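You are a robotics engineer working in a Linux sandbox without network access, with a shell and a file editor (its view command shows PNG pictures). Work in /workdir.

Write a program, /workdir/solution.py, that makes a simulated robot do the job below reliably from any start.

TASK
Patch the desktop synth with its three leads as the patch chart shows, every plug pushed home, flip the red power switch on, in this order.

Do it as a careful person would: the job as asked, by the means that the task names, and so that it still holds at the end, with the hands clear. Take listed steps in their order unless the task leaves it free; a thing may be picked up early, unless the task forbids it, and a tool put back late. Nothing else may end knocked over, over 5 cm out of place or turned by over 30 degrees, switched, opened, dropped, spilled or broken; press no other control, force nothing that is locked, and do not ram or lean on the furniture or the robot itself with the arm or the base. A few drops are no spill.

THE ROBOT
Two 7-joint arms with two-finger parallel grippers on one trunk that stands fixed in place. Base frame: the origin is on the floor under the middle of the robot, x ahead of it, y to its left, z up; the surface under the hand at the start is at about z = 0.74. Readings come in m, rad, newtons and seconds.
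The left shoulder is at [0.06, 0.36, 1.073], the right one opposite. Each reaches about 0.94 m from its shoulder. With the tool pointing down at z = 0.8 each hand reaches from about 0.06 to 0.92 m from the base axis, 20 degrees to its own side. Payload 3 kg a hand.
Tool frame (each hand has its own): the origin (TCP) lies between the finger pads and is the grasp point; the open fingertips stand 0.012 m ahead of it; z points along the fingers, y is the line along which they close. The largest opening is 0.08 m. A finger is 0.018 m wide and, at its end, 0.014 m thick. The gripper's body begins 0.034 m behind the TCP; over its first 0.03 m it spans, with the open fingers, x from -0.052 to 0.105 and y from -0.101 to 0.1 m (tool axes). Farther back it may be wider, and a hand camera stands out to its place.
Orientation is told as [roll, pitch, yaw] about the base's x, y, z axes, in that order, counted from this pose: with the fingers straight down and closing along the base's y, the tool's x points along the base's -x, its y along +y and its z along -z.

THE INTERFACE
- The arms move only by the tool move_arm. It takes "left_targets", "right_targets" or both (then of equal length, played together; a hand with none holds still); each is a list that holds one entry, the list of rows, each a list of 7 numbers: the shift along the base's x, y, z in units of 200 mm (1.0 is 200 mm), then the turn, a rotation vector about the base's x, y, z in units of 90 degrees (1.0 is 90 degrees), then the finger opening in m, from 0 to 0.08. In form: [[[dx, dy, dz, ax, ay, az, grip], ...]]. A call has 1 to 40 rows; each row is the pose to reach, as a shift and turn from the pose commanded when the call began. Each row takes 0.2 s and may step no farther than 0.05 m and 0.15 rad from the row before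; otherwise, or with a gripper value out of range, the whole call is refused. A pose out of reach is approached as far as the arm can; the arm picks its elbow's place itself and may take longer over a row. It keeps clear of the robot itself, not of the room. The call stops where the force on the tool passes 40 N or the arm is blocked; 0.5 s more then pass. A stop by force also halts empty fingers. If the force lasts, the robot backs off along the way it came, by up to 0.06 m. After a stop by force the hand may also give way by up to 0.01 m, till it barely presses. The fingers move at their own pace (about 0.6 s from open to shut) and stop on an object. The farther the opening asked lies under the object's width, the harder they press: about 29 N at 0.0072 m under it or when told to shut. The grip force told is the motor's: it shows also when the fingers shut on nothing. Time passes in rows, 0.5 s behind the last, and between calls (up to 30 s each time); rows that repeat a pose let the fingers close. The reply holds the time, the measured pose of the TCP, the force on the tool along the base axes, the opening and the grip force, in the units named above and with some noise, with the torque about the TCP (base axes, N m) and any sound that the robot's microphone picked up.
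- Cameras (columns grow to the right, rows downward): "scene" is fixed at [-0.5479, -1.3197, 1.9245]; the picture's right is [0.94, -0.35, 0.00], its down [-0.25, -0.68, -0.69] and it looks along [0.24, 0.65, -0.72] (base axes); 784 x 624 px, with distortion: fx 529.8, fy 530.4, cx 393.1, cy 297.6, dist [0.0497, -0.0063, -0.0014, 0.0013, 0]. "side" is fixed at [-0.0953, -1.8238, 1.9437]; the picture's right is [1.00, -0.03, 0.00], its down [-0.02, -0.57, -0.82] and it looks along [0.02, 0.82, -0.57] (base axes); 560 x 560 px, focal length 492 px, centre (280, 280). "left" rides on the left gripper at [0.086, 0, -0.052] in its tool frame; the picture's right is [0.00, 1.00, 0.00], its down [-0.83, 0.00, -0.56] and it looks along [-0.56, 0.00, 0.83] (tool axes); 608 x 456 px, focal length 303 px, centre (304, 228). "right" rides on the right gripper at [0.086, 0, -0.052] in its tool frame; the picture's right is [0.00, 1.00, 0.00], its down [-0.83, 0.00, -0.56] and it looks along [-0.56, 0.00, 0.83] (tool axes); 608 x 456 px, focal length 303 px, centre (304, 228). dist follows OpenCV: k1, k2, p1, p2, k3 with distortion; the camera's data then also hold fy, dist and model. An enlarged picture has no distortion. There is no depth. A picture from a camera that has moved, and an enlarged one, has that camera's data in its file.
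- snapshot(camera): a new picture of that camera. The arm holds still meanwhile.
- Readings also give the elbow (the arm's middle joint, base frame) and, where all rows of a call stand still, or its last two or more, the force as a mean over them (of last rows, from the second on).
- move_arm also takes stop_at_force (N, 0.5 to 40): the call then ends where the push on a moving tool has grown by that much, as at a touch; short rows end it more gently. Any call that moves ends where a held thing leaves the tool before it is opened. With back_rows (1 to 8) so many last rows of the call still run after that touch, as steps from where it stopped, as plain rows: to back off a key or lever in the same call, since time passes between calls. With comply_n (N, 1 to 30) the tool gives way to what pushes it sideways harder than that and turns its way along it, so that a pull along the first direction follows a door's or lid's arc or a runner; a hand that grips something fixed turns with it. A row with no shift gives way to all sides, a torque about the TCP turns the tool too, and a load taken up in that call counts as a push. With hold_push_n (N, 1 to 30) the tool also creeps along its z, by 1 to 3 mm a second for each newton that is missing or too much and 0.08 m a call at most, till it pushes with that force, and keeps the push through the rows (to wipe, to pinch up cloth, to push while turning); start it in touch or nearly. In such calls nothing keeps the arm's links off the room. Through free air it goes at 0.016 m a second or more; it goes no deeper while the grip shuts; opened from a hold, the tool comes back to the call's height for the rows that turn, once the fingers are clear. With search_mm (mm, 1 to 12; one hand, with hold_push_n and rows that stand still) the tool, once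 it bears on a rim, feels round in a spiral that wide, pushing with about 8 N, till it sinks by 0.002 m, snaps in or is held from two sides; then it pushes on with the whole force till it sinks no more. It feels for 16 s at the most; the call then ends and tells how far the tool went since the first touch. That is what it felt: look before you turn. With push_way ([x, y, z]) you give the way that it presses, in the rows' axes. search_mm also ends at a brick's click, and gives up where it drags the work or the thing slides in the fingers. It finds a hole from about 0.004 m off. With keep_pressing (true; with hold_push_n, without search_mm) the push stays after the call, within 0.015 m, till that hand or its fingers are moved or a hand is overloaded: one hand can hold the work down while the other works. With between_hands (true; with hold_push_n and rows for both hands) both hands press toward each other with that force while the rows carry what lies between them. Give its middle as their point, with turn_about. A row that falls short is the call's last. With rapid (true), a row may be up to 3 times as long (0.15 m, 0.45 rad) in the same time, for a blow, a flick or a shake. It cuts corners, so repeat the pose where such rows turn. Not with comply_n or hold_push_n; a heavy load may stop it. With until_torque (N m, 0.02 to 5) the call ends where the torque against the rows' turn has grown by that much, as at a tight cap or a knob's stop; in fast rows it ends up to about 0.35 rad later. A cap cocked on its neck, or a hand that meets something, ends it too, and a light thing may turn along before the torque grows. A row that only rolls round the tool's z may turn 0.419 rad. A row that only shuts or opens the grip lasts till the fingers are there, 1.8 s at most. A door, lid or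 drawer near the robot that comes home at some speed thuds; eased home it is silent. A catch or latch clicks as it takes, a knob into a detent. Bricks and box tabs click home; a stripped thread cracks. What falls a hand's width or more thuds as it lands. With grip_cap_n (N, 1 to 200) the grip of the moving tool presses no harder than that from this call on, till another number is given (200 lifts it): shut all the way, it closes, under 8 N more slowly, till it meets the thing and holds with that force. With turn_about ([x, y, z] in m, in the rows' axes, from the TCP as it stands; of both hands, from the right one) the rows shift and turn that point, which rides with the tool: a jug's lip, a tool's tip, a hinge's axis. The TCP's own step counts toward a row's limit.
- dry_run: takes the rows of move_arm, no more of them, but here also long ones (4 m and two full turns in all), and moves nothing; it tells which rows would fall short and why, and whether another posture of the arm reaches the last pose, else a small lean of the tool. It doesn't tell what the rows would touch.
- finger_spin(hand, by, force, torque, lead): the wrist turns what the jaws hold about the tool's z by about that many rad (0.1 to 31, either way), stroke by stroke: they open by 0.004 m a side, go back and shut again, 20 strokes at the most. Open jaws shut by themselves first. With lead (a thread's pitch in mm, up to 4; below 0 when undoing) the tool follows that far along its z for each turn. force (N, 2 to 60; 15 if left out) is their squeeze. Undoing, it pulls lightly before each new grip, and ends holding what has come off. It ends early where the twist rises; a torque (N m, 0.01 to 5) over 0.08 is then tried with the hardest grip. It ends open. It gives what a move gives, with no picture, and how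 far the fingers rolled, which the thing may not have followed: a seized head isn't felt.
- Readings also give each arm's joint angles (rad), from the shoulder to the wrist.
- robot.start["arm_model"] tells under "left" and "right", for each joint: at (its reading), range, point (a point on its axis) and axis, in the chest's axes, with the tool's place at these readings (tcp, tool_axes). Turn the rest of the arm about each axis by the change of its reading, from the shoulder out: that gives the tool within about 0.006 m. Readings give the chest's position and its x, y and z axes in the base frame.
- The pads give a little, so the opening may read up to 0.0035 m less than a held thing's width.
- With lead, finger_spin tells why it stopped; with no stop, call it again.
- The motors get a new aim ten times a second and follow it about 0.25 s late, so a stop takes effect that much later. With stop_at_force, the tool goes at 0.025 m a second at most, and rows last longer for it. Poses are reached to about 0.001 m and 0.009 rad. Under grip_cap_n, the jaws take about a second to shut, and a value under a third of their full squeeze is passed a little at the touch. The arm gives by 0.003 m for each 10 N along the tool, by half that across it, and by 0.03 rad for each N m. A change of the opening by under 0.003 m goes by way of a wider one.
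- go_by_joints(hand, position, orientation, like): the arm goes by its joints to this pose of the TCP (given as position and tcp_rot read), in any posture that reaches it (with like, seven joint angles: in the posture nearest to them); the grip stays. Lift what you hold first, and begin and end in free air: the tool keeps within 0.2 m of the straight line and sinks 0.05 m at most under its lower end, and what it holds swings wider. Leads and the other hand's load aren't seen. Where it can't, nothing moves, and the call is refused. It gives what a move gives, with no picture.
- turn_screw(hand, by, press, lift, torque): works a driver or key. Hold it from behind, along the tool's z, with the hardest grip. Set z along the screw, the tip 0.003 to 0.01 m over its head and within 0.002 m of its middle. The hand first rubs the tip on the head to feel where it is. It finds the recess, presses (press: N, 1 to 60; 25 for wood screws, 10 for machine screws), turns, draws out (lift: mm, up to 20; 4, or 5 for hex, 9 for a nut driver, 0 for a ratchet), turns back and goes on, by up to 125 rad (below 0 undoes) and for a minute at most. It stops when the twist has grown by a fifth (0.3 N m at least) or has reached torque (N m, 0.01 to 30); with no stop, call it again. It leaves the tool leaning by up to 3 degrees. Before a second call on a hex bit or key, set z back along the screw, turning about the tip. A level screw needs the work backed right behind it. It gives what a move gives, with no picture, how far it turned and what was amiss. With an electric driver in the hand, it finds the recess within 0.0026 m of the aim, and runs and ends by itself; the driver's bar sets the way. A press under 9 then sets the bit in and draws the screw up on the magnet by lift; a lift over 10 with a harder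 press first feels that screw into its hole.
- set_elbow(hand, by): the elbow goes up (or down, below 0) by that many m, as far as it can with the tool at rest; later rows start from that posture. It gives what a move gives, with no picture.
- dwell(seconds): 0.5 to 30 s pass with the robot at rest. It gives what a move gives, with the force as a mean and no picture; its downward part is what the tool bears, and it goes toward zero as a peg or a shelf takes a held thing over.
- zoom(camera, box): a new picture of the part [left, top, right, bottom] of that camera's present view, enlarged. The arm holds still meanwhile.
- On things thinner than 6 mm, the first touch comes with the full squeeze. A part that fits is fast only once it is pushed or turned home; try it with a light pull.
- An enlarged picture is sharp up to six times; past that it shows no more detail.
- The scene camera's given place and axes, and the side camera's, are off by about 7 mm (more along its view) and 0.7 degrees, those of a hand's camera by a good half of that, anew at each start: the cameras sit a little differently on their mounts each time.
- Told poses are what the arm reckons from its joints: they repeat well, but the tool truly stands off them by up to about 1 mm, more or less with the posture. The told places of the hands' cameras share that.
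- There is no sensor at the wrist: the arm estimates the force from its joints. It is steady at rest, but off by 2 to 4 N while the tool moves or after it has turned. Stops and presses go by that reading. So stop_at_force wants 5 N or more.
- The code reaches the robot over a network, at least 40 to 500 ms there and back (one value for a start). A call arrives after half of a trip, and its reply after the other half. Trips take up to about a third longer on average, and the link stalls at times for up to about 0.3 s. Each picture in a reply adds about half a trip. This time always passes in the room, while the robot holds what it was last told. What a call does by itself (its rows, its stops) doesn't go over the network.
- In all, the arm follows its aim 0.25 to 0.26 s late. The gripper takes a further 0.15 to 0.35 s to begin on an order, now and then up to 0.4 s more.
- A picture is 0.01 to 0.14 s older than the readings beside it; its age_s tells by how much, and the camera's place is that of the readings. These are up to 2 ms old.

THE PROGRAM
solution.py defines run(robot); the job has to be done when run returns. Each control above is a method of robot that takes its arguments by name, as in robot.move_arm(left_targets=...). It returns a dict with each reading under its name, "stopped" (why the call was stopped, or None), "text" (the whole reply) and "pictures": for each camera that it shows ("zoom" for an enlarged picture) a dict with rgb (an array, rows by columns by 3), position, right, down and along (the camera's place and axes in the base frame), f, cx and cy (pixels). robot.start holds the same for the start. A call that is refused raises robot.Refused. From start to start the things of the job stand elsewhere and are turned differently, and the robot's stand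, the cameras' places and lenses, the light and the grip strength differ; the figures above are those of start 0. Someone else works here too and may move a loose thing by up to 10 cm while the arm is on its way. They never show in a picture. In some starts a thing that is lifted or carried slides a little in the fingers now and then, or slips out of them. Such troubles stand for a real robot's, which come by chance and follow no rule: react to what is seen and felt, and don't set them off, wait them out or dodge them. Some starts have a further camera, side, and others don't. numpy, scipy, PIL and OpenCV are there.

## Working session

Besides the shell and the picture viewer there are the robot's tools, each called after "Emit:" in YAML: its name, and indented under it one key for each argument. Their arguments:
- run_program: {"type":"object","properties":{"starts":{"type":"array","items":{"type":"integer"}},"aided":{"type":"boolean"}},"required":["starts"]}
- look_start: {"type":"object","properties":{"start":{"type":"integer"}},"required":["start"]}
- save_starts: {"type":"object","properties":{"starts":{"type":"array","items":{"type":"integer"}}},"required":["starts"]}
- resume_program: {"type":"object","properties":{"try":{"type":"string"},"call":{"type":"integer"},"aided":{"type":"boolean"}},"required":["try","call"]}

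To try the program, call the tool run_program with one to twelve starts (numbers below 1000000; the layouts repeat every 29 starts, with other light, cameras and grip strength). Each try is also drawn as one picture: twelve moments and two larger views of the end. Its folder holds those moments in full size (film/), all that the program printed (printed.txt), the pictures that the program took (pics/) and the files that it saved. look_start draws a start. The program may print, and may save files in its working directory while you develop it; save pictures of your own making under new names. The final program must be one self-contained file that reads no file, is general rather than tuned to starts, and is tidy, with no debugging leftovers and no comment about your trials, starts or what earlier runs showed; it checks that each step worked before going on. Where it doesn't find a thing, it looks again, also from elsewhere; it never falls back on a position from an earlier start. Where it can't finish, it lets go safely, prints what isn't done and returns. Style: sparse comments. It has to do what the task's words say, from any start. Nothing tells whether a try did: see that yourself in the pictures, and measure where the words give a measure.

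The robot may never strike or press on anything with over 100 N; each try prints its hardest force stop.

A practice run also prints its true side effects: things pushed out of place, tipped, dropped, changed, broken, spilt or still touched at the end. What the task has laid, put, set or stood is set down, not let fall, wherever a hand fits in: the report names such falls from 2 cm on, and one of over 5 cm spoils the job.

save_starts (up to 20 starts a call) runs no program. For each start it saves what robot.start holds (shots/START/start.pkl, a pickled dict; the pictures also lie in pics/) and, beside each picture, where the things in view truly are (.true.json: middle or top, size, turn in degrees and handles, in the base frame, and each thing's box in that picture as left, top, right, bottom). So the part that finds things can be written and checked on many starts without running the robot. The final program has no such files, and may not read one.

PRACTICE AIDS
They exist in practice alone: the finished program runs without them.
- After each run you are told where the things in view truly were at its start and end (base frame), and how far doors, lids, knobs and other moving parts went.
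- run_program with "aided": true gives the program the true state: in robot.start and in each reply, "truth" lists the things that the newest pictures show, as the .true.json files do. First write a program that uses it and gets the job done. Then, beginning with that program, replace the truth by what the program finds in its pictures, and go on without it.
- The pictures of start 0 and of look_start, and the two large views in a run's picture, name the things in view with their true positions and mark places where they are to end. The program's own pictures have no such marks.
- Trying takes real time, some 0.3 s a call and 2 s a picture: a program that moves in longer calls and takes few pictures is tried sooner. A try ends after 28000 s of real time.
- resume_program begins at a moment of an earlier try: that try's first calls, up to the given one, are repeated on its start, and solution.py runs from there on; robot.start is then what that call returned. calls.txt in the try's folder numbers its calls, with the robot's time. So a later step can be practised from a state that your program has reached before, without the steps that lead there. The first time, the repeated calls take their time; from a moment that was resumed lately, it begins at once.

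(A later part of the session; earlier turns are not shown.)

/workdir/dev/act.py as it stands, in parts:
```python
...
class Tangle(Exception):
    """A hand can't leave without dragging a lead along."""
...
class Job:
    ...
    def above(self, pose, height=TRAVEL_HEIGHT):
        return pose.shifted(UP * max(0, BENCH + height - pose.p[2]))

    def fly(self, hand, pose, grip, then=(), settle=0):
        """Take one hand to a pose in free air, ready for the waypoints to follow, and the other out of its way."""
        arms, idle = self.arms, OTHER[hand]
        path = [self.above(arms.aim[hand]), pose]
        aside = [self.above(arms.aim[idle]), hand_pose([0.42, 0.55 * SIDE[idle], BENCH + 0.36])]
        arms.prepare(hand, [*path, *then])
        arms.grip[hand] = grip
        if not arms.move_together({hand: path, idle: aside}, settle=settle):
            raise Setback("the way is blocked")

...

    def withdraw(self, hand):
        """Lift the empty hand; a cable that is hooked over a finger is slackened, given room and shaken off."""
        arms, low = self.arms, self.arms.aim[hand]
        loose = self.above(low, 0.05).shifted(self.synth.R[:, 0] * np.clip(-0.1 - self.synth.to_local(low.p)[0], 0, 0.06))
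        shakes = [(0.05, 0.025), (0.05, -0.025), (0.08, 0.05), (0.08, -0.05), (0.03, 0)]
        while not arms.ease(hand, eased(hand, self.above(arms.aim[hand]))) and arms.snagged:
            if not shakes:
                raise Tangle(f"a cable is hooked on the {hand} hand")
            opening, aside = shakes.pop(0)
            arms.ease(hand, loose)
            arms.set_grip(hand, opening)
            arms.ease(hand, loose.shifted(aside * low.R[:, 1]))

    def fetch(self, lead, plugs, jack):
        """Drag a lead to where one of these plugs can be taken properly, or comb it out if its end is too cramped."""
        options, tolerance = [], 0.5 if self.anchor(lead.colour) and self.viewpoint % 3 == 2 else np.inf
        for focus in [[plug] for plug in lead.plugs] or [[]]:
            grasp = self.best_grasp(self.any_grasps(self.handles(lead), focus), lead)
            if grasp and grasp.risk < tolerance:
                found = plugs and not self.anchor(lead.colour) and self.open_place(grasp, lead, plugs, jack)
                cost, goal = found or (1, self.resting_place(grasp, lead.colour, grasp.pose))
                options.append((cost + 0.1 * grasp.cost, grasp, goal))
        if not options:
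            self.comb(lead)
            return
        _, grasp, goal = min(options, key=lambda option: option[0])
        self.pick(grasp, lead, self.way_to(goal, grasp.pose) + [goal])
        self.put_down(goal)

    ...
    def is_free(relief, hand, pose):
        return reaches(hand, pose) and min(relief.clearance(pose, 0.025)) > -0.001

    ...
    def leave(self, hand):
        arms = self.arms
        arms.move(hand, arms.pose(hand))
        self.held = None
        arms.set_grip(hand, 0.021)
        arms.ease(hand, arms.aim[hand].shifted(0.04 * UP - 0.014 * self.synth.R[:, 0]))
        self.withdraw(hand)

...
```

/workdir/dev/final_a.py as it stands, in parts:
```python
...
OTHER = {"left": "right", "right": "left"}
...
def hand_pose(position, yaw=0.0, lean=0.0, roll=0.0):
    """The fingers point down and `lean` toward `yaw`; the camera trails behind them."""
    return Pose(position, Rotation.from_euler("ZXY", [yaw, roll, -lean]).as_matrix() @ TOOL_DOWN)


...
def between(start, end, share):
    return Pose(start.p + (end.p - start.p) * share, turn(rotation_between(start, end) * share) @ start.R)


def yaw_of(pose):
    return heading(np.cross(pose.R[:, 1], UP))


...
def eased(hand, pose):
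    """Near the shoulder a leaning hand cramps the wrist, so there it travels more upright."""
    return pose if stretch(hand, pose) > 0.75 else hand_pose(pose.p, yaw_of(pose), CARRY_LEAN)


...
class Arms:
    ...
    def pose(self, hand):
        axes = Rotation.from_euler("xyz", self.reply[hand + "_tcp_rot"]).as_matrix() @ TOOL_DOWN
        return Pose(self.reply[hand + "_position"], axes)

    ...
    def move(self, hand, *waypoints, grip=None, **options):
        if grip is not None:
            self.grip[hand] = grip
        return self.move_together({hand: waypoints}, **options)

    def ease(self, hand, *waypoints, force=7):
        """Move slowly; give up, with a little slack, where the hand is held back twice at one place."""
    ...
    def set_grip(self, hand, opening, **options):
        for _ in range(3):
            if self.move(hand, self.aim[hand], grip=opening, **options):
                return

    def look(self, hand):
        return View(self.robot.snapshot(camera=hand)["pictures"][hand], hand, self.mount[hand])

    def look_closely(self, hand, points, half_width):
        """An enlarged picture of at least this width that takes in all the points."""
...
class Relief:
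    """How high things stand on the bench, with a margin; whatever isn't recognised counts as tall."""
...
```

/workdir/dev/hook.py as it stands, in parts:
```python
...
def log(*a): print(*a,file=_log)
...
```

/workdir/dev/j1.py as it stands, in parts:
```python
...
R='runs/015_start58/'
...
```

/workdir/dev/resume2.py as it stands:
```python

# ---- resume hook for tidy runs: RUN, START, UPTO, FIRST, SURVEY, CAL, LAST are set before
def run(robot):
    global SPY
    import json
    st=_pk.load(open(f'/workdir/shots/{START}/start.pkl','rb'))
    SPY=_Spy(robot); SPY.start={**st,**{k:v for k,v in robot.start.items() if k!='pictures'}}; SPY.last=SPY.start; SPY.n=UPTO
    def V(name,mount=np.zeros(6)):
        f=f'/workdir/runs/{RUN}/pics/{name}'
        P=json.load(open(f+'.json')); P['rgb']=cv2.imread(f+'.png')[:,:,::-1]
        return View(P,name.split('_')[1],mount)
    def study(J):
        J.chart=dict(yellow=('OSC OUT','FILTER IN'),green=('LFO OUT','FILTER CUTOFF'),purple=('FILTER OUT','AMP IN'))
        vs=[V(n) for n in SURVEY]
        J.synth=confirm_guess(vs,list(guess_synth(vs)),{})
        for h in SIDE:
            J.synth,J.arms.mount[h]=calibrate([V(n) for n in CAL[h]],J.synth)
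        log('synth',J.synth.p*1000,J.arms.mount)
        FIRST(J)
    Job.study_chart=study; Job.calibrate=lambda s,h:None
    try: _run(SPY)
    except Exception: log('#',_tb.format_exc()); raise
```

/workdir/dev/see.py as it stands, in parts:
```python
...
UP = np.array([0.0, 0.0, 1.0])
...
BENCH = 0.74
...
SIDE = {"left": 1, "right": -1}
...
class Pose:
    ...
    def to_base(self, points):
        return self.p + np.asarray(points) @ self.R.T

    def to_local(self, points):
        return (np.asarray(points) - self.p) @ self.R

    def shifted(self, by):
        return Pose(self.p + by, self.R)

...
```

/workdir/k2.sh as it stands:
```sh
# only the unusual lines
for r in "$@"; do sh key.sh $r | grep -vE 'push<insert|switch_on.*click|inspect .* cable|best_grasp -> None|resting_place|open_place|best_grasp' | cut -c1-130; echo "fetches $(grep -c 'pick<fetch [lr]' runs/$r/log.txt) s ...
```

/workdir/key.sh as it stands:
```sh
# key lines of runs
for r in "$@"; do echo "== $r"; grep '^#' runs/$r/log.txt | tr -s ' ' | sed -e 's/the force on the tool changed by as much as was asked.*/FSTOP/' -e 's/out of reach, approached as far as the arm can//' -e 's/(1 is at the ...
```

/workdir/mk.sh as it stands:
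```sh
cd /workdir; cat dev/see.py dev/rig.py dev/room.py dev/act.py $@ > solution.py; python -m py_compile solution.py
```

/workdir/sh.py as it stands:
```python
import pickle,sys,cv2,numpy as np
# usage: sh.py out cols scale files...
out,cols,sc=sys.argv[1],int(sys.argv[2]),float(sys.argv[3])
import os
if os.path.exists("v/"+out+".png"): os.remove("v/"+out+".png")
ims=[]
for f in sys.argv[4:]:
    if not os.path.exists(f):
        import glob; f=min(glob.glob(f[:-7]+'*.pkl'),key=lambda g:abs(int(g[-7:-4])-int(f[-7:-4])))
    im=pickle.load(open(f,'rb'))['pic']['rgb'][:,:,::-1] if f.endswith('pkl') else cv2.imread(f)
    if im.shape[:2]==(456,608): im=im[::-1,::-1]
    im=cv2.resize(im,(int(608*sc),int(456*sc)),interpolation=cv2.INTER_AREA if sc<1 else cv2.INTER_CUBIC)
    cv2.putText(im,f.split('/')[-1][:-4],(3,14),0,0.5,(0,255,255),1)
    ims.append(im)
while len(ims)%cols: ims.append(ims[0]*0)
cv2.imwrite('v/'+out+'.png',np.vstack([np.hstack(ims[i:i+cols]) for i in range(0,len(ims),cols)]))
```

View /workdir/v/a.png

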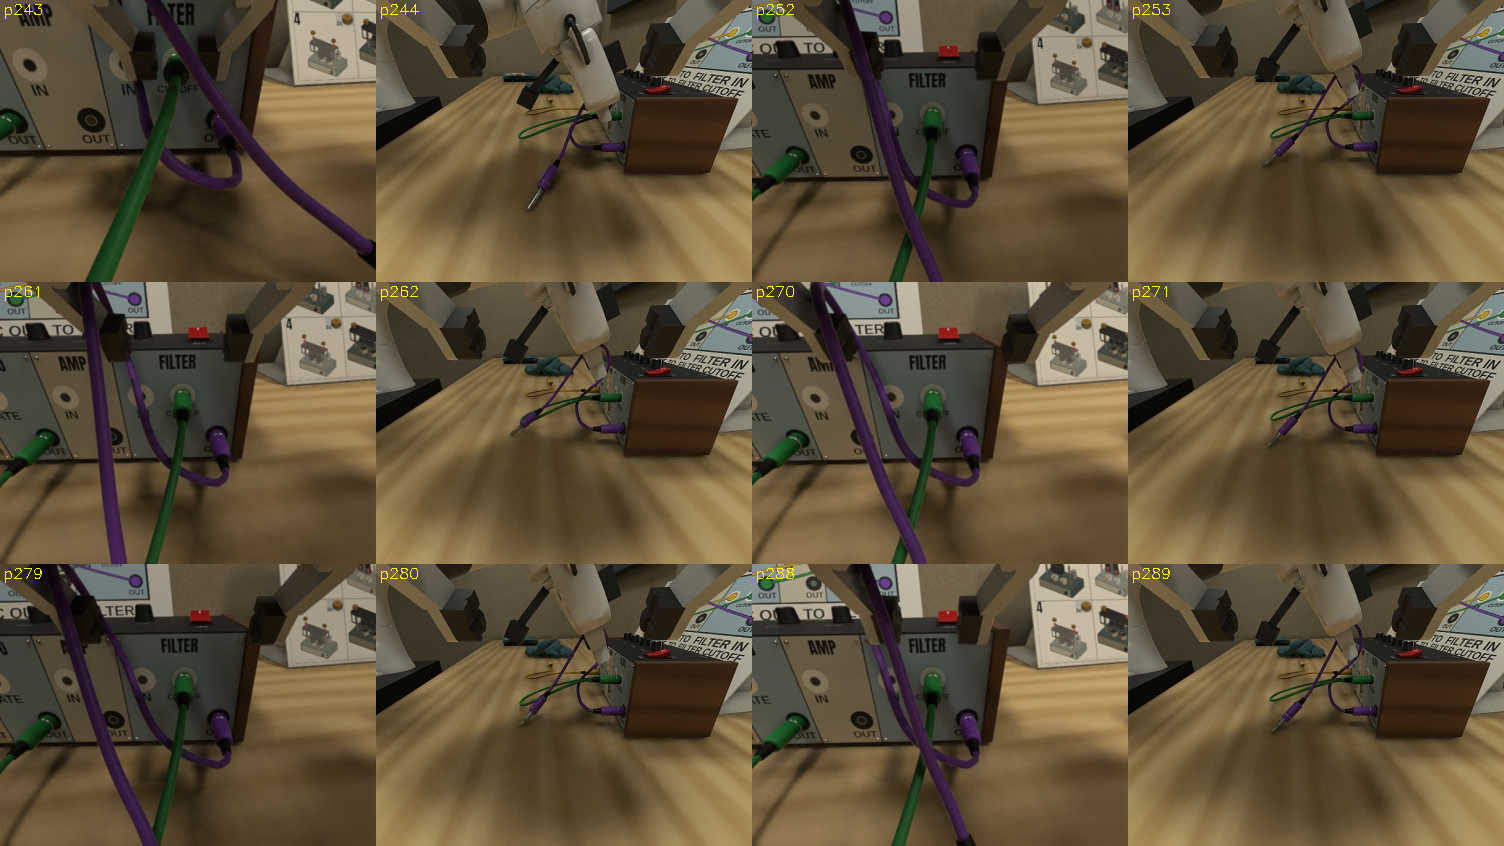

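```bash
cd /workdir && cat > dev/r.py <<'E'

RUN,START,UPTO='045_start1662',1662,240
SURVEY=['002_left','003_right']; CAL=dict(left=['008_left','011_left','015_left'],right=['018_right','020_right','024_right'])
def FIRST(J):
    A=J.arms; h='left'
    def see(): A.look_closely('right',A.pose(h).to_base([0,0.02,-0.025]),0.07); A.look(h)
    A.set_grip(h,0.021)
    A.ease(h,A.aim[h].shifted(0.07*UP-0.03*J.synth.R[:,0]))
    A.move('right',A.aim['right'].shifted(0.01*UP))
    A.set_grip(h,0.06); see()
    low=A.aim[h]
    for yaw in (0.9,-0.9):
        A.ease(h,hand_pose(low.p,yaw_of(low)+yaw,0.3)); see()
        log('# free?',A.ease(h,J.above(A.aim[h])))
        A.ease(h,low)
    log('# free?',A.ease(h,J.above(A.aim[h]),force=12)); see()
    raise Tangle('test')
E
sh mk.sh dev/hook.py dev/r.py dev/resume2.py
```

```text
(no output)
```

Emit:
resume_program:
  try: "045_start1662"
  call: 240

```text
start 1662: the program ran to its end; ended at 643 s after 24 calls; force stops 0; side effects: none; picture: runs/048_start1662/film.png
truly, at the start (base frame, m): yellow synth lead middle [0.654, -0.315, 0.743]; yellow synth plug middle [0.742, -0.271, 0.747], turned -49.0 degrees; yellow synth plug middle [0.77, -0.303, 0.747], turned -49.0 degrees; green synth lead middle [0.66, -0.158, 0.743]; green synth plug middle [0.588, -0.064, 0.747], turned 27.0 degrees; green synth plug middle [0.625, -0.045, 0.747], turned 27.0 degrees; purple synth lead middle [0.617, 0.22, 0.743]; purple synth plug middle [0.73, 0.255, 0.747], turned -83.0 degrees; purple synth plug middle [0.735, 0.213, 0.747], turned -83.0 degrees; red power switch middle [0.724, -0.122, 0.857], turned to -14.0 degrees (shut -14.0, open 14.0); desktop synth tune knob middle [0.784, 0.089, 0.86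], turned to -20.0 degrees (shut -140.0, open 140.0); desktop synth speed knob middle [0.775, 0.035, 0.86], turned to 40.0 degrees (shut -140.0, open 140.0); thumb nut middle [0.606, -0.487, 0.892], turned -90.0 degrees; desktop synth volume knob middle [0.766, -0.019, 0.86], turned to -60.0 degrees (shut -140.0, open 140.0); desktop synth cutoff knob middle [0.758, -0.071, 0.86], turned to 75.0 degrees (shut -140.0, open 140.0); desktop synth middle [0.76, -0.018, 0.797], turned -99.0 degrees
truly, at the end (base frame, m): yellow synth lead middle [0.589, 0.177, 0.752]; yellow synth plug middle [0.608, 0.315, 0.747], turned 9.0 degrees; yellow synth plug middle [0.707, 0.086, 0.774], turned -99.0 degrees; green synth lead middle [0.579, -0.022, 0.772]; green synth plug middle [0.699, 0.027, 0.774], turned -99.0 degrees; green synth plug middle [0.678, -0.099, 0.814], turned -99.0 degrees; purple synth lead middle [0.578, -0.037, 0.773]; purple synth plug middle [0.672, -0.13, 0.774], turned -100.0 degrees; purple synth plug middle [0.468, -0.101, 0.748], turned 137.0 degrees; red power switch middle [0.725, -0.122, 0.856], turned to -14.0 degrees (shut -14.0, open 14.0); desktop synth cutoff knob middle [0.758, -0.071, 0.86], turned to 75.0 degrees (shut -140.0, open 140.0); desktop synth volume knob middle [0.766, -0.02, 0.86], turned to -60.0 degrees (shut -140.0, open 140.0); scrap tray middle [0.621, -0.381, 0.754], turned -92.0 degrees; thumb nut middle [0.606, -0.487, 0.892], turned -90.0 degrees; desktop synth speed knob middle [0.775, 0.035, 0.86], turned to 40.0 degrees (shut -140.0, open 140.0); desktop synth middle [0.76, -0.019, 0.797], turned -99.0 degrees
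truly, parts that move: red power switch turns from -14 (shut) to 14 (open) degrees: -14 at the start, -14 to -14 on the way, -14 at the end; desktop synth tune knob turns from -140 (shut) to 140 (open) degrees: -20 at the start, -20 to -20 on the way, -20 at the end; desktop synth speed knob turns from -140 (shut) to 140 (open) degrees: 40 at the start, 40 to 40 on the way, 40 at the end; desktop synth volume knob turns from -140 (shut) to 140 (open) degrees: -60 at the start, -60 to -60 on the way, -60 at the end; desktop synth cutoff knob turns from -140 (shut) to 140 (open) degrees: 75 at the start, 75 to 75 on the way, 75 at the end
Stopped: test
Not done: the green plug in LFO OUT, the yellow plug in OSC OUT, the purple plug in FILTER OUT, the green plug in FILTER CUTOFF, the purple plug in AMP IN, the yellow plug in FILTER IN, the power switch
```

```bash
cd /workdir && R=$(ls -d runs/*_start1662 | tail -1); echo $R; grep -v '^    J\|!!' $R/log.txt | tr -s ' ' | cut -c1-150 | head -60; python sh.py a 4 0.65 $(ls $R/p[0-9]*.pkl)
```

```text
runs/048_start1662
synth [700.8 -9.5 739.8] {'left': array([-0., -0., 0., -0., -0., 0.]), 'right': array([-0., -0., 0., 0., 0., 0.])}
241 t601 FIRST<study l [653. -96.2 823.9] [ 0.6 -25.7 -9.4] F [-0.8, -0.4, -1.3] w21.0
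242 t605 FIRST<study l [627.4 -92.8 894.1] [ 0.1 -26.2 -9.2] F [1.0, 0.0, -1.2] w21.0
243 t606 FIRST<study r [ 565.8 -274.3 919.1] [ -0.1 -30.4 80.7] F [-1.3, 0.7, -0.8] w80.1
244 t607 FIRST<study l [627.4 -93.1 893.4] [ -0.1 -26.2 -9.6] F [0.4, -2.2, -1.3] w59.9
245 zoom right see<FIRST
246 snapshot left see<FIRST
247 t612 FIRST<study l [627.1 -92.7 894. ] [ -0.1 -17.6 42.2] F [1.9, 0.6, -0.7] w59.9
248 zoom right see<FIRST
249 snapshot left see<FIRST
250 t615 FIRST<study l [627.2 -93.5 921. ] [ -0.5 -17.4 42.3] F [-0.4, 0.0, -5.0] w59.9
251 t616 FIRST<study l [625.2 -91.6 907.5] [ -0.3 -17.5 42.2] F [-0.1, 0.7, -0.6] w59.9
252 t618 FIRST<study l [625.4 -91.9 923.9] [ -0.7 -17.3 42.3] F [-0.6, -1.8, -3.9] w59.9
253 t619 FIRST<study l [623.6 -91.2 909.4] [ 0. -17.3 42.6] F [0.6, -0.9, -0.6] w59.9
# free? False
254 t623 FIRST<study l [622.9 -90.9 893.8] [ 1.3 -25.8 -9.2] F [-2.9, 0.8, -0.3] w59.9
255 t627 FIRST<study l [622.8 -90.8 894.4] [ 0.6 -17.4 -60.8] F [0.2, 0.4, -0.2] w59.9
256 zoom right see<FIRST
257 snapshot left see<FIRST
258 t631 FIRST<study l [622.2 -91.2 930.7] [ 0.6 -17.4 -60.7] F [-0.6, 0.2, -0.1] w59.9
259 t632 FIRST<study l [623.6 -91.3 914.9] [ 0.6 -17.4 -60.8] F [-0.5, 0.2, -1.1] w59.9
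260 t634 FIRST<study l [623.6 -91.5 959. ] [ 0.1 -17.1 -60.6] F [0.1, 0.4, -1.2] w59.9
# free? True
261 t638 FIRST<study l [623.6 -91.8 893.1] [ 0.8 -25.8 -9.2] F [-0.1, 1.0, 1.6] w59.9
262 t642 FIRST<study l [623.8 -91.2 959. ] [ 0.9 -25.8 -9.3] F [0.4, -1.2, -0.1] w59.9
# free? True
263 zoom right see<FIRST
264 snapshot left see<FIRST
```

View /workdir/v/a.png

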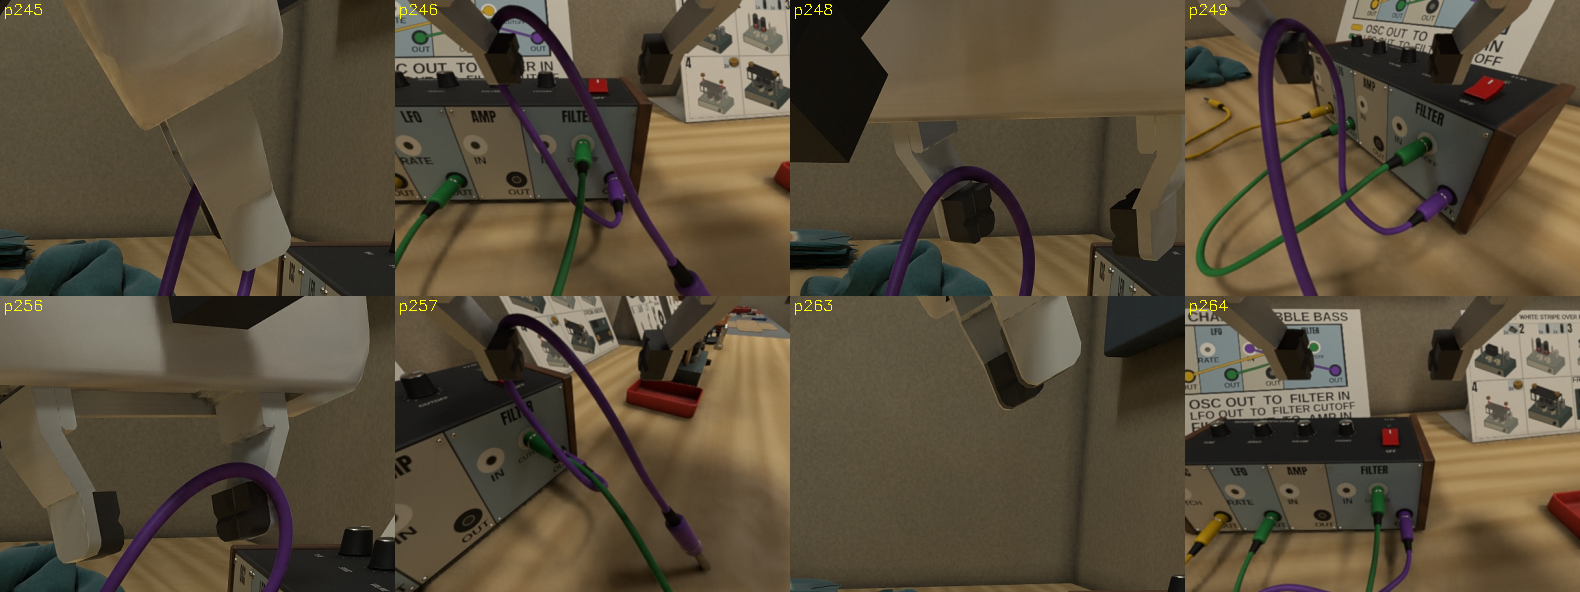

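```bash
cd /workdir && cat dev/room.py
```

```text
def box_surface(*ranges):
    axes = [np.linspace(low, high, int(np.ceil(abs(high - low) / 0.007)) + 1) for low, high in ranges]
    points = np.array(list(itertools.product(*axes)))
    return points[((points == points.min(0)) | (points == points.max(0))).any(1)]


# The gripper in its tool frame: palm, body, connector, camera, its bracket and the wrist; then one finger.
GRIPPER = np.concatenate([box_surface(*box) for box in (
    ((-0.021, 0.021), (-0.103, 0.103), (-0.06, -0.036)), ((-0.03, 0.03), (-0.1, 0.1), (-0.115, -0.06)),
    ((-0.052, -0.028), (-0.017, 0.017), (-0.084, -0.047)), ((0.072, 0.108), (-0.02, 0.02), (-0.083, -0.049)),
    ((0.03, 0.072), (-0.008, 0.008), (-0.083, -0.06)), ((-0.045, 0.045), (-0.045, 0.045), (-0.16, -0.115)))])
FINGER = np.concatenate([box_surface((-0.009, 0.009), (0, 0.014), (-0.008, 0.012)),
                         box_surface((-0.0105, 0.0105), (0, 0.02), (-0.02, -0.008)),
                         box_surface((-0.0105, 0.0105), (0, 0.027), (-0.036, -0.02))])


def bare_bench(view):
    """The pixels that show wood or a lead."""
    shades = np.log(cv2.GaussianBlur(view.rgb, (0, 0), 1.2) + 4)
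    tint = -np.diff(shades, axis=2)
    wood = np.median(tint[:len(tint) // 3].reshape(-1, 2), axis=0)
    bare = ((np.abs(tint - wood) < [0.13, 0.24]).all(2) & (tint.sum(2) > wood.sum() - 0.18)
            & (shades[..., 0] > np.median(shades[..., 0]) - 1.3))
    return np.max([bare] + [view.mask(colour) for colour in COLOURS], axis=0).astype(np.float32)


def off_synth(synth, points):
    x, y, _ = np.moveaxis(synth.to_local(points), -1, 0)
    return np.maximum(np.abs(x - SYNTH_DEPTH / 2) - SYNTH_DEPTH / 2, np.abs(y) - SYNTH_HALF_WIDTH)


class Relief:
    """How high things stand on the bench, with a margin; whatever isn't recognised counts as tall."""

    CELL, TALL, TRAY = 0.002, 0.17, 0.032

    def __init__(self, views, synth, taken):
        grid = bench_grid(self.CELL, 0)
        x, y, _ = np.moveaxis(synth.to_local(grid), 2, 0)
        away = off_synth(synth, grid)
        bare = np.max([view.sample(bare_bench(view), grid) for view in views], axis=0) > 0.5
        red = np.max([view.sample(view.mask("red"), grid) for view in views], axis=0) > 0.5
        tray = cv2.morphologyEx((red & ~bare).astype(np.uint8), cv2.MORPH_OPEN, disc(2))
        tray = cv2.morphologyEx(tray, cv2.MORPH_CLOSE, disc(12))
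        other = ~bare & (tray == 0) & (away > 0) & (grid[..., 0] > 0.45)
        other = cv2.morphologyEx(other.astype(np.uint8), cv2.MORPH_OPEN, disc(7))
        self.heights = np.maximum(self.TRAY * cv2.dilate(tray, disc(3)), self.TALL * cv2.dilate(other, disc(8)))
        self.add(away < 0.007, SYNTH_HEIGHT + np.where(x > 0.02, 0.028, 0.006))
        self.open = (self.heights < self.TALL) & (away > -0.002) & (grid[..., 0] < 1)
        self.cables = np.zeros_like(self.heights)
        for jack in taken:
            _, across, height = JACKS[jack]
            behind = -x - BARREL - BOOT
            self.add((np.abs(y - across) < 0.009) & (x < 0) & (behind < 0.002), height + 0.009)
            stub = (np.abs(y - across) < 0.005) & (behind > 0)
            self.cables[stub] = height - 0.6 * behind[stub]

    def add(self, cells, height):
        self.heights = np.maximum(self.heights, cells * height)

    def cells(self, points):
        index = np.rint((np.asarray(points) - BENCH_CORNER)[..., :2] / self.CELL).astype(int)
        return tuple(np.moveaxis(np.clip(index, 0, np.array(self.heights.shape) - 1), -1, 0))

    def height(self, points):
        return self.heights[self.cells(points)]

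    def is_open(self, points):
        """Whether a lead could lie there."""
        return self.open[self.cells(points)]

    def with_plugs(self, plugs):
        relief = copy.copy(self)
        for rear, front, radius in ((-0.014, 0.014, 3), (-0.03, 0.044, 2)):
            marks = np.zeros(self.heights.shape, np.uint8)
            for plug in plugs:
                marks[self.cells(plug.at(np.arange(rear, front, 0.001)))] = 1
            relief.add(cv2.dilate(marks, disc(radius)), 0.01)
        return relief

    def widened(self, by):
        relief = copy.copy(self)
        relief.heights = cv2.dilate(self.heights, disc(round(by / self.CELL)))
        return relief

    def clearance(self, pose, opening):
        """How far the gripper stays above solid things, and above the cables that leave the seated plugs."""
        finger = FINGER + [0, opening / 2, 0]
        points = pose.to_base(np.concatenate([GRIPPER, finger, finger * [1, -1, 1]]))
        cells, rise = self.cells(points), points[:, 2] - BENCH
        return (rise - self.heights[cells]).min(), (rise - self.cables[cells]).min()

    def headroom(self, housing):
        """How far the wrist's housing stays above solid things."""
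        rim = np.array([0.048 * direction(angle) for angle in np.arange(0, 2 * np.pi, 0.5)])
        points = housing[:, None] + rim - 0.05 * UP
        return (points[..., 2] - BENCH - self.height(points)).min()
```

```bash
cd /workdir && python - <<'E'
s=open('dev/act.py').read()
old=s[s.index('    def withdraw(self, hand):'):s.index('    def fetch(self')]
new='''    def withdraw(self, hand):
        """Lift the empty hand; a cable that hangs on the ledge of a finger's pad is slackened and tipped or shaken off."""
        arms, low = self.arms, self.arms.aim[hand]
        if arms.ease(hand, eased(hand, self.above(low))) or not arms.snagged:
            return
        loose = self.above(low, 0.05).shifted(self.synth.R[:, 0] * np.clip(-0.1 - self.synth.to_local(low.p)[0], -0.02, 0.06))
        slack = between(loose, arms.aim[hand], 0.6)
        tipped = [hand_pose(slack.p, yaw_of(low) + yaw, 0.3, roll) for yaw, roll in ((0, 0.6), (0, -0.6), (0.9, 0), (-0.9, 0))]
        shaken = [loose.shifted(aside * low.R[:, 1]) for aside in (0.025, -0.025, 0.05, -0.05)]
        arms.set_grip(hand, 0.055)
        for pose in [pose for pose in tipped if self.is_free(self.relief, hand, pose)] + shaken:
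            arms.ease(hand, slack, pose)
            if arms.ease(hand, self.above(arms.aim[hand]), eased(hand, self.above(low))) or not arms.snagged:
                return
        raise Tangle(f"a cable is hooked on the {hand} hand")

'''
open('dev/act.py','w').write(s.replace(old,new))
E
cat > dev/r.py <<'E'

RUN,START,UPTO='045_start1662',1662,240
SURVEY=['002_left','003_right']; CAL=dict(left=['008_left','011_left','015_left'],right=['018_right','020_right','024_right'])
def FIRST(J,V):
    J.plugged={'LFO OUT':'green','OSC OUT':'yellow','FILTER OUT':'purple'}
    J.views=[V('249_left',J.arms.mount['left']),V('250_right',J.arms.mount['right'])]; J.relief=Relief(J.views,J.synth,J.plugged)
    J.plugged['FILTER CUTOFF']='green'; J.snapped=set(J.plugged); J.gaps=dict.fromkeys(J.plugged,0)
    J.arms.grip['left']=0.0
    e=J.arms.ease
    def ease(*a,**k):
        r=e(*a,**k); J.arms.look('left'); J.arms.look('right'); return r
    J.arms.ease=ease
    J.leave('left')
    J.arms.ease=e
E
sed -i 's/FIRST(J)$/FIRST(J,V)/' dev/resume2.py
sh mk.sh dev/hook.py dev/r.py dev/resume2.py
```

```text
(no output)
```

Emit:
resume_program:
  try: "045_start1662"
  call: 240

```text
start 1662: the program ran to its end; ended at 859 s after 124 calls; force stops 0; side effects: none; picture: runs/049_start1662/film.png
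truly, at the start (base frame, m): yellow synth lead middle [0.654, -0.315, 0.743]; yellow synth plug middle [0.742, -0.271, 0.747], turned -49.0 degrees; yellow synth plug middle [0.77, -0.303, 0.747], turned -49.0 degrees; green synth lead middle [0.66, -0.158, 0.743]; green synth plug middle [0.588, -0.064, 0.747], turned 27.0 degrees; green synth plug middle [0.625, -0.045, 0.747], turned 27.0 degrees; purple synth lead middle [0.617, 0.22, 0.743]; purple synth plug middle [0.73, 0.255, 0.747], turned -83.0 degrees; purple synth plug middle [0.735, 0.213, 0.747], turned -83.0 degrees; red power switch middle [0.724, -0.122, 0.857], turned to -14.0 degrees (shut -14.0, open 14.0); desktop synth tune knob middle [0.784, 0.089, 0.86], turned to -20.0 degrees (shut -140.0, open 140.0); desktop synth speed knob middle [0.775, 0.035, 0.86], turned to 40.0 degrees (shut -140.0, open 140.0); thumb nut middle [0.606, -0.487, 0.892], turned -90.0 degrees; desktop synth volume knob middle [0.766, -0.019, 0.86], turned to -60.0 degrees (shut -140.0, open 140.0); desktop synth cutoff knob middle [0.758, -0.071, 0.86], turned to 75.0 degrees (shut -140.0, open 140.0); desktop synth middle [0.76, -0.018, 0.797], turned -99.0 degrees
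truly, at the end (base frame, m): yellow synth lead middle [0.602, 0.027, 0.798]; yellow synth plug middle [0.684, -0.064, 0.814], turned -100.0 degrees; yellow synth plug middle [0.708, 0.087, 0.774], turned -99.0 degrees; green synth lead middle [0.578, -0.02, 0.776]; green synth plug middle [0.699, 0.028, 0.774], turned -99.0 degrees; green synth plug middle [0.677, -0.098, 0.814], turned -99.0 degrees; purple synth lead middle [0.651, -0.06, 0.83]; purple synth plug middle [0.671, -0.129, 0.774], turned -99.0 degrees; purple synth plug middle [0.694, -0.002, 0.814], turned -100.0 degrees; red power switch middle [0.725, -0.122, 0.856], turned to 13.9 degrees (shut -14.0, open 14.0); thumb nut middle [0.606, -0.487, 0.892], turned -90.0 degrees; desktop synth cutoff knob middle [0.758, -0.07, 0.86], turned to 75.0 degrees (shut -140.0, open 140.0); desktop synth tune knob middle [0.785, 0.089, 0.86], turned to -20.0 degrees (shut -140.0, open 140.0); scrap tray middle [0.621, -0.381, 0.754], turned -92.0 degrees; desktop synth speed knob middle [0.775, 0.035, 0.86], turned to 40.0 degrees (shut -140.0, open 140.0); desktop synth volume knob middle [0.766, -0.019, 0.86], turned to -60.0 degrees (shut -140.0, open 140.0)
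truly, parts that move: red power switch turns from -14 (shut) to 14 (open) degrees: -14 at the start, -14 to 14 on the way, 13.9 at the end; desktop synth tune knob turns from -140 (shut) to 140 (open) degrees: -20 at the start, -20 to -20 on the way, -20 at the end; desktop synth speed knob turns from -140 (shut) to 140 (open) degrees: 40 at the start, 40 to 40 on the way, 40 at the end; desktop synth volume knob turns from -140 (shut) to 140 (open) degrees: -60 at the start, -60 to -60 on the way, -60 at the end; desktop synth cutoff knob turns from -140 (shut) to 140 (open) degrees: 75 at the start, 75 to 75 on the way, 75 at the end
```

```bash
cd /workdir && R=$(ls -d runs/*_start1662 | tail -1); echo $R; grep -v '^    J\|!!' $R/log.txt | tr -s ' ' | cut -c1-150 | head -40; sh k2.sh $(basename $R); python sh.py a 4 0.62 $(ls $R/p[0-9]*.pkl | head -12)
```

```text
runs/049_start1662
synth [700.8 -9.5 739.8] {'left': array([-0., -0., 0., -0., -0., 0.]), 'right': array([-0., -0., 0., 0., 0., 0.])}
241 t600 leave<FIRST l [653.1 -96.2 823.9] [ 0.6 -25.7 -9.4] F [-10.6, 6.3, -0.2] w12.0
242 t602 leave<FIRST l [653. -96.2 824. ] [ 0.6 -25.7 -9.4] F [-1.1, -0.9, -0.3] w21.0
243 t605 leave<FIRST l [642.7 -95.8 863.7] [ 0.2 -26.3 -9.2] F [1.1, -0.5, -1.1] w21.0
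244 snapshot left leave<FIRST
245 snapshot right leave<FIRST
246 t610 withdraw<leave l [643.5 -96.4 929.5] [ -0.4 -26. -8.9] F [-0.6, -0.2, -4.9] w21.0
247 t611 withdraw<leave l [642.7 -95.1 916. ] [ 0.1 -26. -9.6] F [0.4, 1.5, 0.2] w21.0
248 t613 withdraw<leave l [640.2 -94.4 933.3] [ 0.5 -25.7 -9.8] F [-1.6, -1.0, -4.9] w21.0
249 t614 withdraw<leave l [641.2 -93.7 919.8] [ 0.6 -25.8 -9.9] F [-1.1, -1.0, -1.1] w21.0
250 snapshot left withdraw<leave
251 snapshot right withdraw<leave
252 t616 withdraw<leave l [640.9 -93.6 919.3] [ 0.6 -25.8 -9.8] F [-0.5, -0.9, -1.9] w54.9
253 t618 withdraw<leave l [631.9 -93.4 897.8] [ 1. -25.8 -9.6] F [0.8, 0.8, 0.3] w55.2
254 t620 withdraw<leave l [632.5 -93.2 897.4] [ 28. -17.4 -17.8] F [0.1, -0.6, -1.2] w54.9
255 snapshot left withdraw<leave
256 snapshot right withdraw<leave
257 t622 withdraw<leave l [632.6 -93.2 898.7] [ 28. -17.4 -17.8] F [-0.6, 0.5, 0.1] w54.9
258 snapshot left withdraw<leave
259 snapshot right withdraw<leave
260 t625 clear_hands<survey l [632.9 -92.3 956.2] [ 27.7 -17.2 -17.7] F [-1.0, -1.3, -9.5] w54.3
260 t625 clear_hands<survey r [ 566. -274.7 959.3] [ -0.1 -30.4 80.7] F [-0.6, 1.0, -1.9] w80.1
261 t628 clear_hands<survey l [ 490.3 220.9 1119.8] [ 0.2 10.1 0. ] F [-0.3, -1.6, -0.4] w80.1
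261 t628 clear_hands<survey r [ 491.2 -220.2 1119.9] [ 0. 10.1 0. ] F [-3.5, 2.2, -0.6] w80.1
262 snapshot left survey<patch
263 snapshot right survey<patch
264 zoom left inspect<stray_lead
# 264 t628 inspect yellow -> yellow ['P[-134, 296, 7]107/0'] cable22
265 zoom right inspect<patch
# 265 t628 inspect purple -> purple ['P[-180, 5, 7]-168/-0'] cable21
# 265 t628 best_grasp -> G(right P[-180, 5, 7]-168/-0 skew-30 lean30 op42 c1.9)
266 t636 fly<straddle l [ 420.4 550.4 1100.2] [-0.5 -0.1 0.1] F [-1.6, -0.8, 0.4] w80.1
266 t636 fly<straddle r [534.9 26.3 929.8] [ 0. -30.2 152.6] F [2.0, -0.3, -1.4] w42.0
267 t641 straddle<pick r [534.7 26.4 831. ] [ 0. -30.2 152.6] F [-0.5, 1.0, 1.0] w42.0
268 zoom right straddle<pick
269 t644 straddle<pick r [536.4 25.2 795.1] [ 0. -30.2 152.7] F [-0.4, -0.5, -0.1] w42.0
270 t646 touch_down<straddle r [536.8 24.4 771.7] [ 0. -30.2 152.6] F [-0.1, 0.2, -1.0] w42.0
271 t649 touch_down<straddle r [536.4 24.9 759.7] [ 0.1 -30.2 152.6] F [1.0, -0.3, 2.8] w42.0
272 t652 pick<bring r [536.1 24.8 759.7] [ 0. -29.8 152.5] F [0.8, 0.7, 1.8] w14.6
273 t654 pick<bring r [536.3 24.8 759.6] [ 0.1 -29.8 152.5] F [-0.7, -0.4, 3.5] w12.3
== 049_start1662
246 withdraw<leave !! ["stopped in row 16 (left hand): FSTOP
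248 withdraw<leave !! ["stopped in row 7 (left hand): FSTOP
254 withdraw<leave !! ['left hand : row 10 (row 10: the arm would meet the other arm; short by 0.0 m and 0.087 rad)']
257 withdraw<leave !! ['left hand : row 1 (row 1: the arm would meet the other arm; short by 0.004 m and 0.0 rad)']
261 clear_hands<survey !! ['heard: thud']
271 touch_down<straddle !! ["stopped in row 11 (right hand): FSTOP
347 out  -0.0017 0.0005 0.0007 0.0004 -0.0006 -0.0004
fetches 0 snaps 2
```

View /workdir/v/a.png

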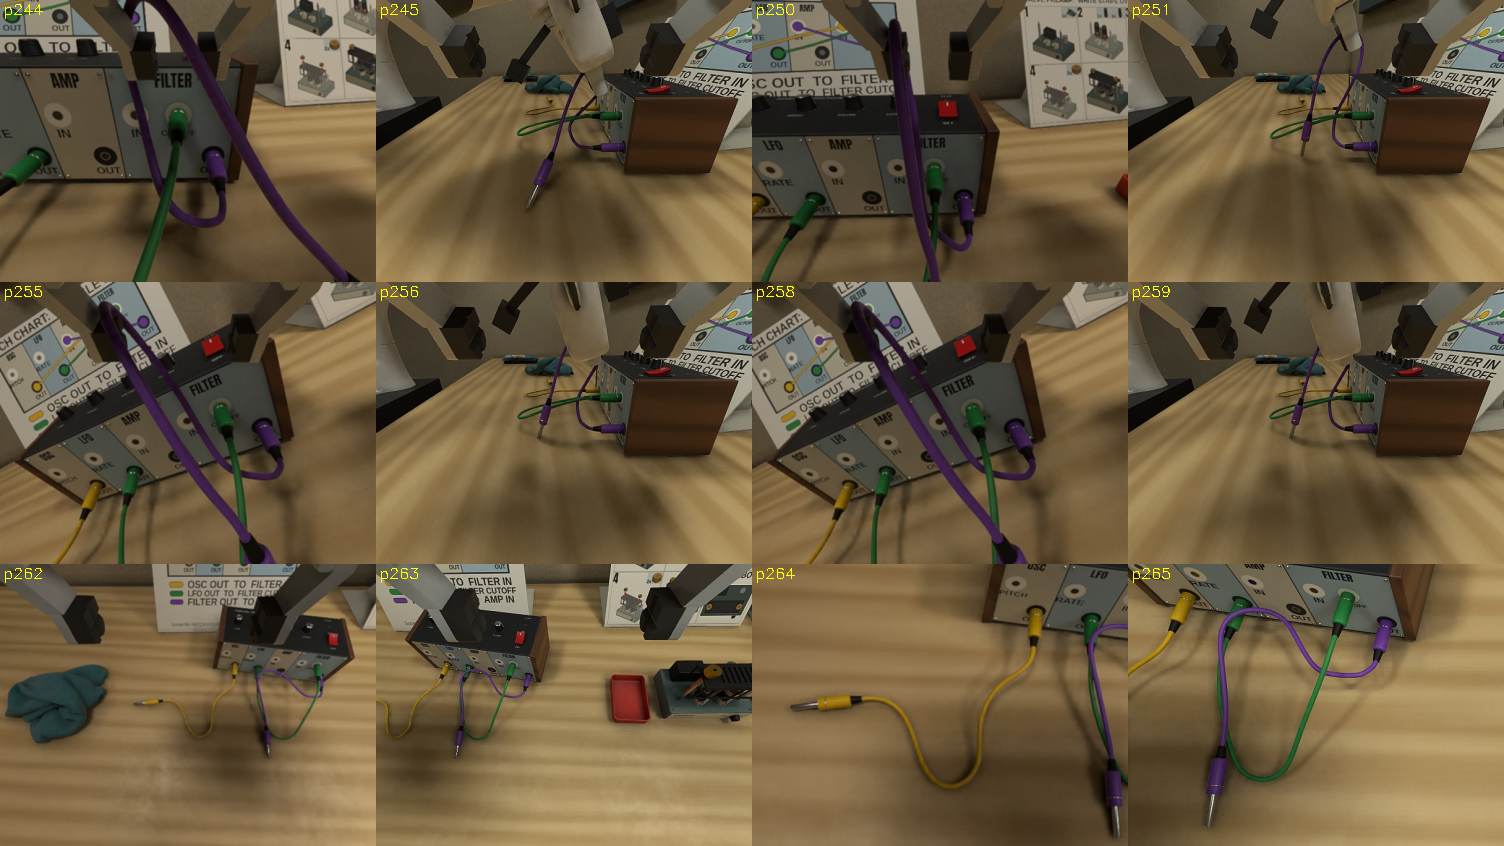

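```bash
cd /workdir && python - <<'E'
s=open('dev/act.py').read()
old=s[s.index('    def withdraw(self, hand):'):s.index('    def fetch(self')]
new='''    def withdraw(self, hand):
        low = self.arms.aim[hand]
        if not self.arms.ease(hand, eased(hand, self.above(low))) and self.arms.snagged:
            self.shed_cable(hand, low)

    def shed_cable(self, hand, low):
        """Slacken a cable that hangs on the ledge of a finger's pad, and unwind or shake it off."""
        arms = self.arms
        loose = self.above(low, 0.05).shifted(self.synth.R[:, 0] * np.clip(-0.1 - self.synth.to_local(low.p)[0], -0.02, 0.06))
        slack = between(loose, arms.aim[hand], 0.6)
        turned = [hand_pose(slack.p + 0.1 * roll * low.R[:, 1], yaw_of(low) + yaw, 0.3, roll)
                  for yaw, roll in ((0.9, 0), (-0.9, 0), (1.4, 0), (-1.4, 0), (0, 0.6), (0, -0.6))]
        shaken = [loose.shifted(aside * low.R[:, 1]) for aside in (0.025, -0.025, 0.05, -0.05)]
        arms.move(OTHER[hand], *self.way_aside(OTHER[hand]))
        arms.set_grip(hand, 0.055)
        for pose in shaken[:2] + [pose for pose in turned if self.is_free(self.relief, hand, pose)] + shaken[2:]:
            arms.ease(hand, slack, pose)
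            if arms.ease(hand, self.above(arms.aim[hand])):
                return
        raise Tangle(f"a cable is hooked on the {hand} hand")

'''
s=s.replace(old,new)
s=s.replace('''    def fly(self, hand, pose, grip, then=(), settle=0):''','''    def way_aside(self, hand):
        return [self.above(self.arms.aim[hand]), hand_pose([0.42, 0.55 * SIDE[hand], BENCH + 0.36])]

    def fly(self, hand, pose, grip, then=(), settle=0):''')
s=s.replace('''        aside = [self.above(arms.aim[idle]), hand_pose([0.42, 0.55 * SIDE[idle], BENCH + 0.36])]
''','')
s=s.replace('{hand: path, idle: aside}','{hand: path, idle: self.way_aside(idle)}')
open('dev/act.py','w').write(s)
E
sed -i "s/J.arms.look('left'); J.arms.look('right'); return r/J.arms.look('left'); return r/" dev/r.py
sh mk.sh dev/hook.py dev/r.py dev/resume2.py; grep -l 'withdraw.*stopped' runs/*/log.txt | while read f; do echo $f $(grep -c 'withdraw.*stopped' $f); done | awk '$2>1'
```

```text
runs/010_start3/log.txt 2
runs/011_start3/log.txt 2
runs/032_start473/log.txt 10
runs/047_start1662/log.txt 12
runs/049_start1662/log.txt 2
```

Emit:
resume_program:
  try: "045_start1662"
  call: 240

```text
start 1662: the program ran to its end; ended at 874 s after 130 calls; force stops 0; side effects: none; picture: runs/050_start1662/film.png
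truly, at the start (base frame, m): yellow synth lead middle [0.654, -0.315, 0.743]; yellow synth plug middle [0.742, -0.271, 0.747], turned -49.0 degrees; yellow synth plug middle [0.77, -0.303, 0.747], turned -49.0 degrees; green synth lead middle [0.66, -0.158, 0.743]; green synth plug middle [0.588, -0.064, 0.747], turned 27.0 degrees; green synth plug middle [0.625, -0.045, 0.747], turned 27.0 degrees; purple synth lead middle [0.617, 0.22, 0.743]; purple synth plug middle [0.73, 0.255, 0.747], turned -83.0 degrees; purple synth plug middle [0.735, 0.213, 0.747], turned -83.0 degrees; red power switch middle [0.724, -0.122, 0.857], turned to -14.0 degrees (shut -14.0, open 14.0); desktop synth tune knob middle [0.784, 0.089, 0.86], turned to -20.0 degrees (shut -140.0, open 140.0); desktop synth speed knob middle [0.775, 0.035, 0.86], turned to 40.0 degrees (shut -140.0, open 140.0); thumb nut middle [0.606, -0.487, 0.892], turned -90.0 degrees; desktop synth volume knob middle [0.766, -0.019, 0.86], turned to -60.0 degrees (shut -140.0, open 140.0); desktop synth cutoff knob middle [0.758, -0.071, 0.86], turned to 75.0 degrees (shut -140.0, open 140.0); desktop synth middle [0.76, -0.018, 0.797], turned -99.0 degrees
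truly, at the end (base frame, m): yellow synth lead middle [0.601, 0.026, 0.798]; yellow synth plug middle [0.683, -0.065, 0.814], turned -99.0 degrees; yellow synth plug middle [0.707, 0.086, 0.774], turned -98.0 degrees; green synth lead middle [0.578, -0.025, 0.774]; green synth plug middle [0.699, 0.027, 0.774], turned -99.0 degrees; green synth plug middle [0.678, -0.099, 0.814], turned -99.0 degrees; purple synth lead middle [0.603, -0.022, 0.775]; purple synth plug middle [0.672, -0.13, 0.774], turned -100.0 degrees; purple synth plug middle [0.694, -0.003, 0.814], turned -99.0 degrees; red power switch middle [0.726, -0.122, 0.856], turned to 14.0 degrees (shut -14.0, open 14.0); thumb nut middle [0.606, -0.487, 0.892], turned -90.0 degrees; desktop synth cutoff knob middle [0.758, -0.071, 0.86], turned to 75.0 degrees (shut -140.0, open 140.0); desktop synth tune knob middle [0.784, 0.089, 0.86], turned to -20.0 degrees (shut -140.0, open 140.0); scrap tray middle [0.621, -0.381, 0.754], turned -92.0 degrees; desktop synth speed knob middle [0.775, 0.035, 0.86], turned to 40.0 degrees (shut -140.0, open 140.0); desktop synth volume knob middle [0.766, -0.02, 0.86], turned to -60.0 degrees (shut -140.0, open 140.0)
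truly, parts that move: red power switch turns from -14 (shut) to 14 (open) degrees: -14 at the start, -14 to 14 on the way, 14 at the end; desktop synth tune knob turns from -140 (shut) to 140 (open) degrees: -20 at the start, -20 to -20 on the way, -20 at the end; desktop synth speed knob turns from -140 (shut) to 140 (open) degrees: 40 at the start, 40 to 40 on the way, 40 at the end; desktop synth volume knob turns from -140 (shut) to 140 (open) degrees: -60 at the start, -60 to -60 on the way, -60 at the end; desktop synth cutoff knob turns from -140 (shut) to 140 (open) degrees: 75 at the start, 75 to 75 on the way, 75 at the end
```

```bash
cd /workdir && R=$(ls -d runs/*_start1662 | tail -1); echo $R; grep -v '^    J\|!!' $R/log.txt | grep 'shed\|withdraw' | tr -s ' ' | cut -c1-130 | head -70; sh k2.sh $(basename $R); python sh.py a 4 0.55 $(ls $R/p[0-9]*.pkl | head -12)
```

```text
runs/050_start1662
245 t609 withdraw<leave l [642.5 -95.4 920.8] [ 0. -26.3 -9.2] F [-0.9, -1.6, -1.5] w21.0
246 t610 withdraw<leave l [642. -95.3 906.2] [ 0.1 -26.3 -9.2] F [1.4, -0.4, 2.0] w21.0
247 t612 withdraw<leave l [640.9 -95. 928.1] [ 0.3 -25.8 -9.4] F [-1.2, -1.0, -3.9] w21.0
248 t614 withdraw<leave l [641.3 -95. 914.4] [ 0.4 -25.9 -9.4] F [-0.4, -0.4, -1.5] w21.0
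249 snapshot left withdraw<leave
250 t617 shed_cable<withdraw r [ 419.5 -550.6 1099.7] [ 0.1 -0.2 -0.1] F [-2.4, 1.2, -1.3] w80.1
251 t618 shed_cable<withdraw l [641. -94. 913.5] [ 0.4 -25.8 -9.4] F [-0.5, 0.2, -2.5] w54.9
252 t620 shed_cable<withdraw l [632.4 -92.8 893.7] [ 0.5 -25.8 -9.4] F [-0.6, -0.4, -0.9] w55.2
253 t623 shed_cable<withdraw l [624.1 -65.7 865.2] [ 1. -25.8 -9.7] F [-1.4, -0.8, 0.9] w55.2
254 snapshot left shed_cable<withdraw
255 t627 shed_cable<withdraw l [623.4 -67. 918.9] [ 0.7 -25.6 -9.7] F [2.0, 0.1, -3.0] w54.9
256 t628 shed_cable<withdraw l [623.9 -65. 904.7] [ 0.8 -25.6 -9.7] F [2.1, 0.7, 0.6] w54.9
257 t630 shed_cable<withdraw l [623.1 -66.3 922.6] [ 0.4 -25.4 -9.7] F [-1.1, -1.7, -5.0] w54.9
258 t631 shed_cable<withdraw l [624.7 -64.9 908.6] [ 1. -25.9 -9.4] F [-0.4, 1.1, -1.3] w54.9
259 snapshot left shed_cable<withdraw
260 t634 shed_cable<withdraw l [632.9 -91.9 894.7] [ 1.1 -25.8 -9.4] F [-1.4, -2.2, -1.4] w55.2
261 t636 shed_cable<withdraw l [ 615.5 -114.8 865. ] [ 1.1 -25.9 -9.5] F [1.2, 1.8, 0.7] w55.2
262 snapshot left shed_cable<withdraw
263 t640 shed_cable<withdraw l [ 615.6 -114.2 928.2] [ 0.5 -25.6 -8.7] F [-2.1, -0.2, -5.0] w54.9
264 t642 shed_cable<withdraw l [ 616.5 -114.7 914.8] [ 0.9 -26. -9.3] F [0.3, -0.4, -1.1] w55.2
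265 t643 shed_cable<withdraw l [ 615.6 -114.8 928.9] [ 0.6 -25.9 -9.2] F [-0.4, 0.1, -4.7] w54.9
266 t645 shed_cable<withdraw l [ 616.5 -114.8 916.1] [ 0.9 -26.1 -9.3] F [-0.9, 0.1, -0.1] w55.2
267 snapshot left shed_cable<withdraw
268 t647 shed_cable<withdraw l [632.2 -93. 894.6] [ 0.9 -26.1 -9.9] F [0.0, -0.1, -0.4] w55.2
269 t651 shed_cable<withdraw l [632.7 -93. 894.9] [ 0.2 -17.2 42. ] F [1.4, -1.1, -0.4] w55.2
270 snapshot left shed_cable<withdraw
271 t655 shed_cable<withdraw l [632.4 -93.3 961.7] [ 0.3 -17.4 42. ] F [0.7, 0.7, -0.8] w55.2
272 snapshot left shed_cable<withdraw
306 t734 withdraw<leave l [663.9 2.3 960.5] [ -0.3 -10.3 -9.3] F [-0.1, -0.3, -0.6] w21.3
346 t826 withdraw<leave r [645.9 -58.7 960.7] [ -0.2 -10.4 -8.9] F [-0.2, 0.3, 0.2] w21.0
== 050_start1662
245 withdraw<leave !! ["stopped in row 14 (left hand): FSTOP
247 withdraw<leave !! ["stopped in row 7 (left hand): FSTOP
255 shed_cable<withdraw !! ["stopped in row 14 (left hand): FSTOP
257 shed_cable<withdraw !! ["stopped in row 6 (left hand): FSTOP
263 shed_cable<withdraw !! ["stopped in row 16 (left hand): FSTOP
265 shed_cable<withdraw !! ["stopped in row 6 (left hand): FSTOP
354 out  -0.0021 0.0005 0.0006 0.0002 -0.0007 0.0000
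fetches 0 snaps 2
```

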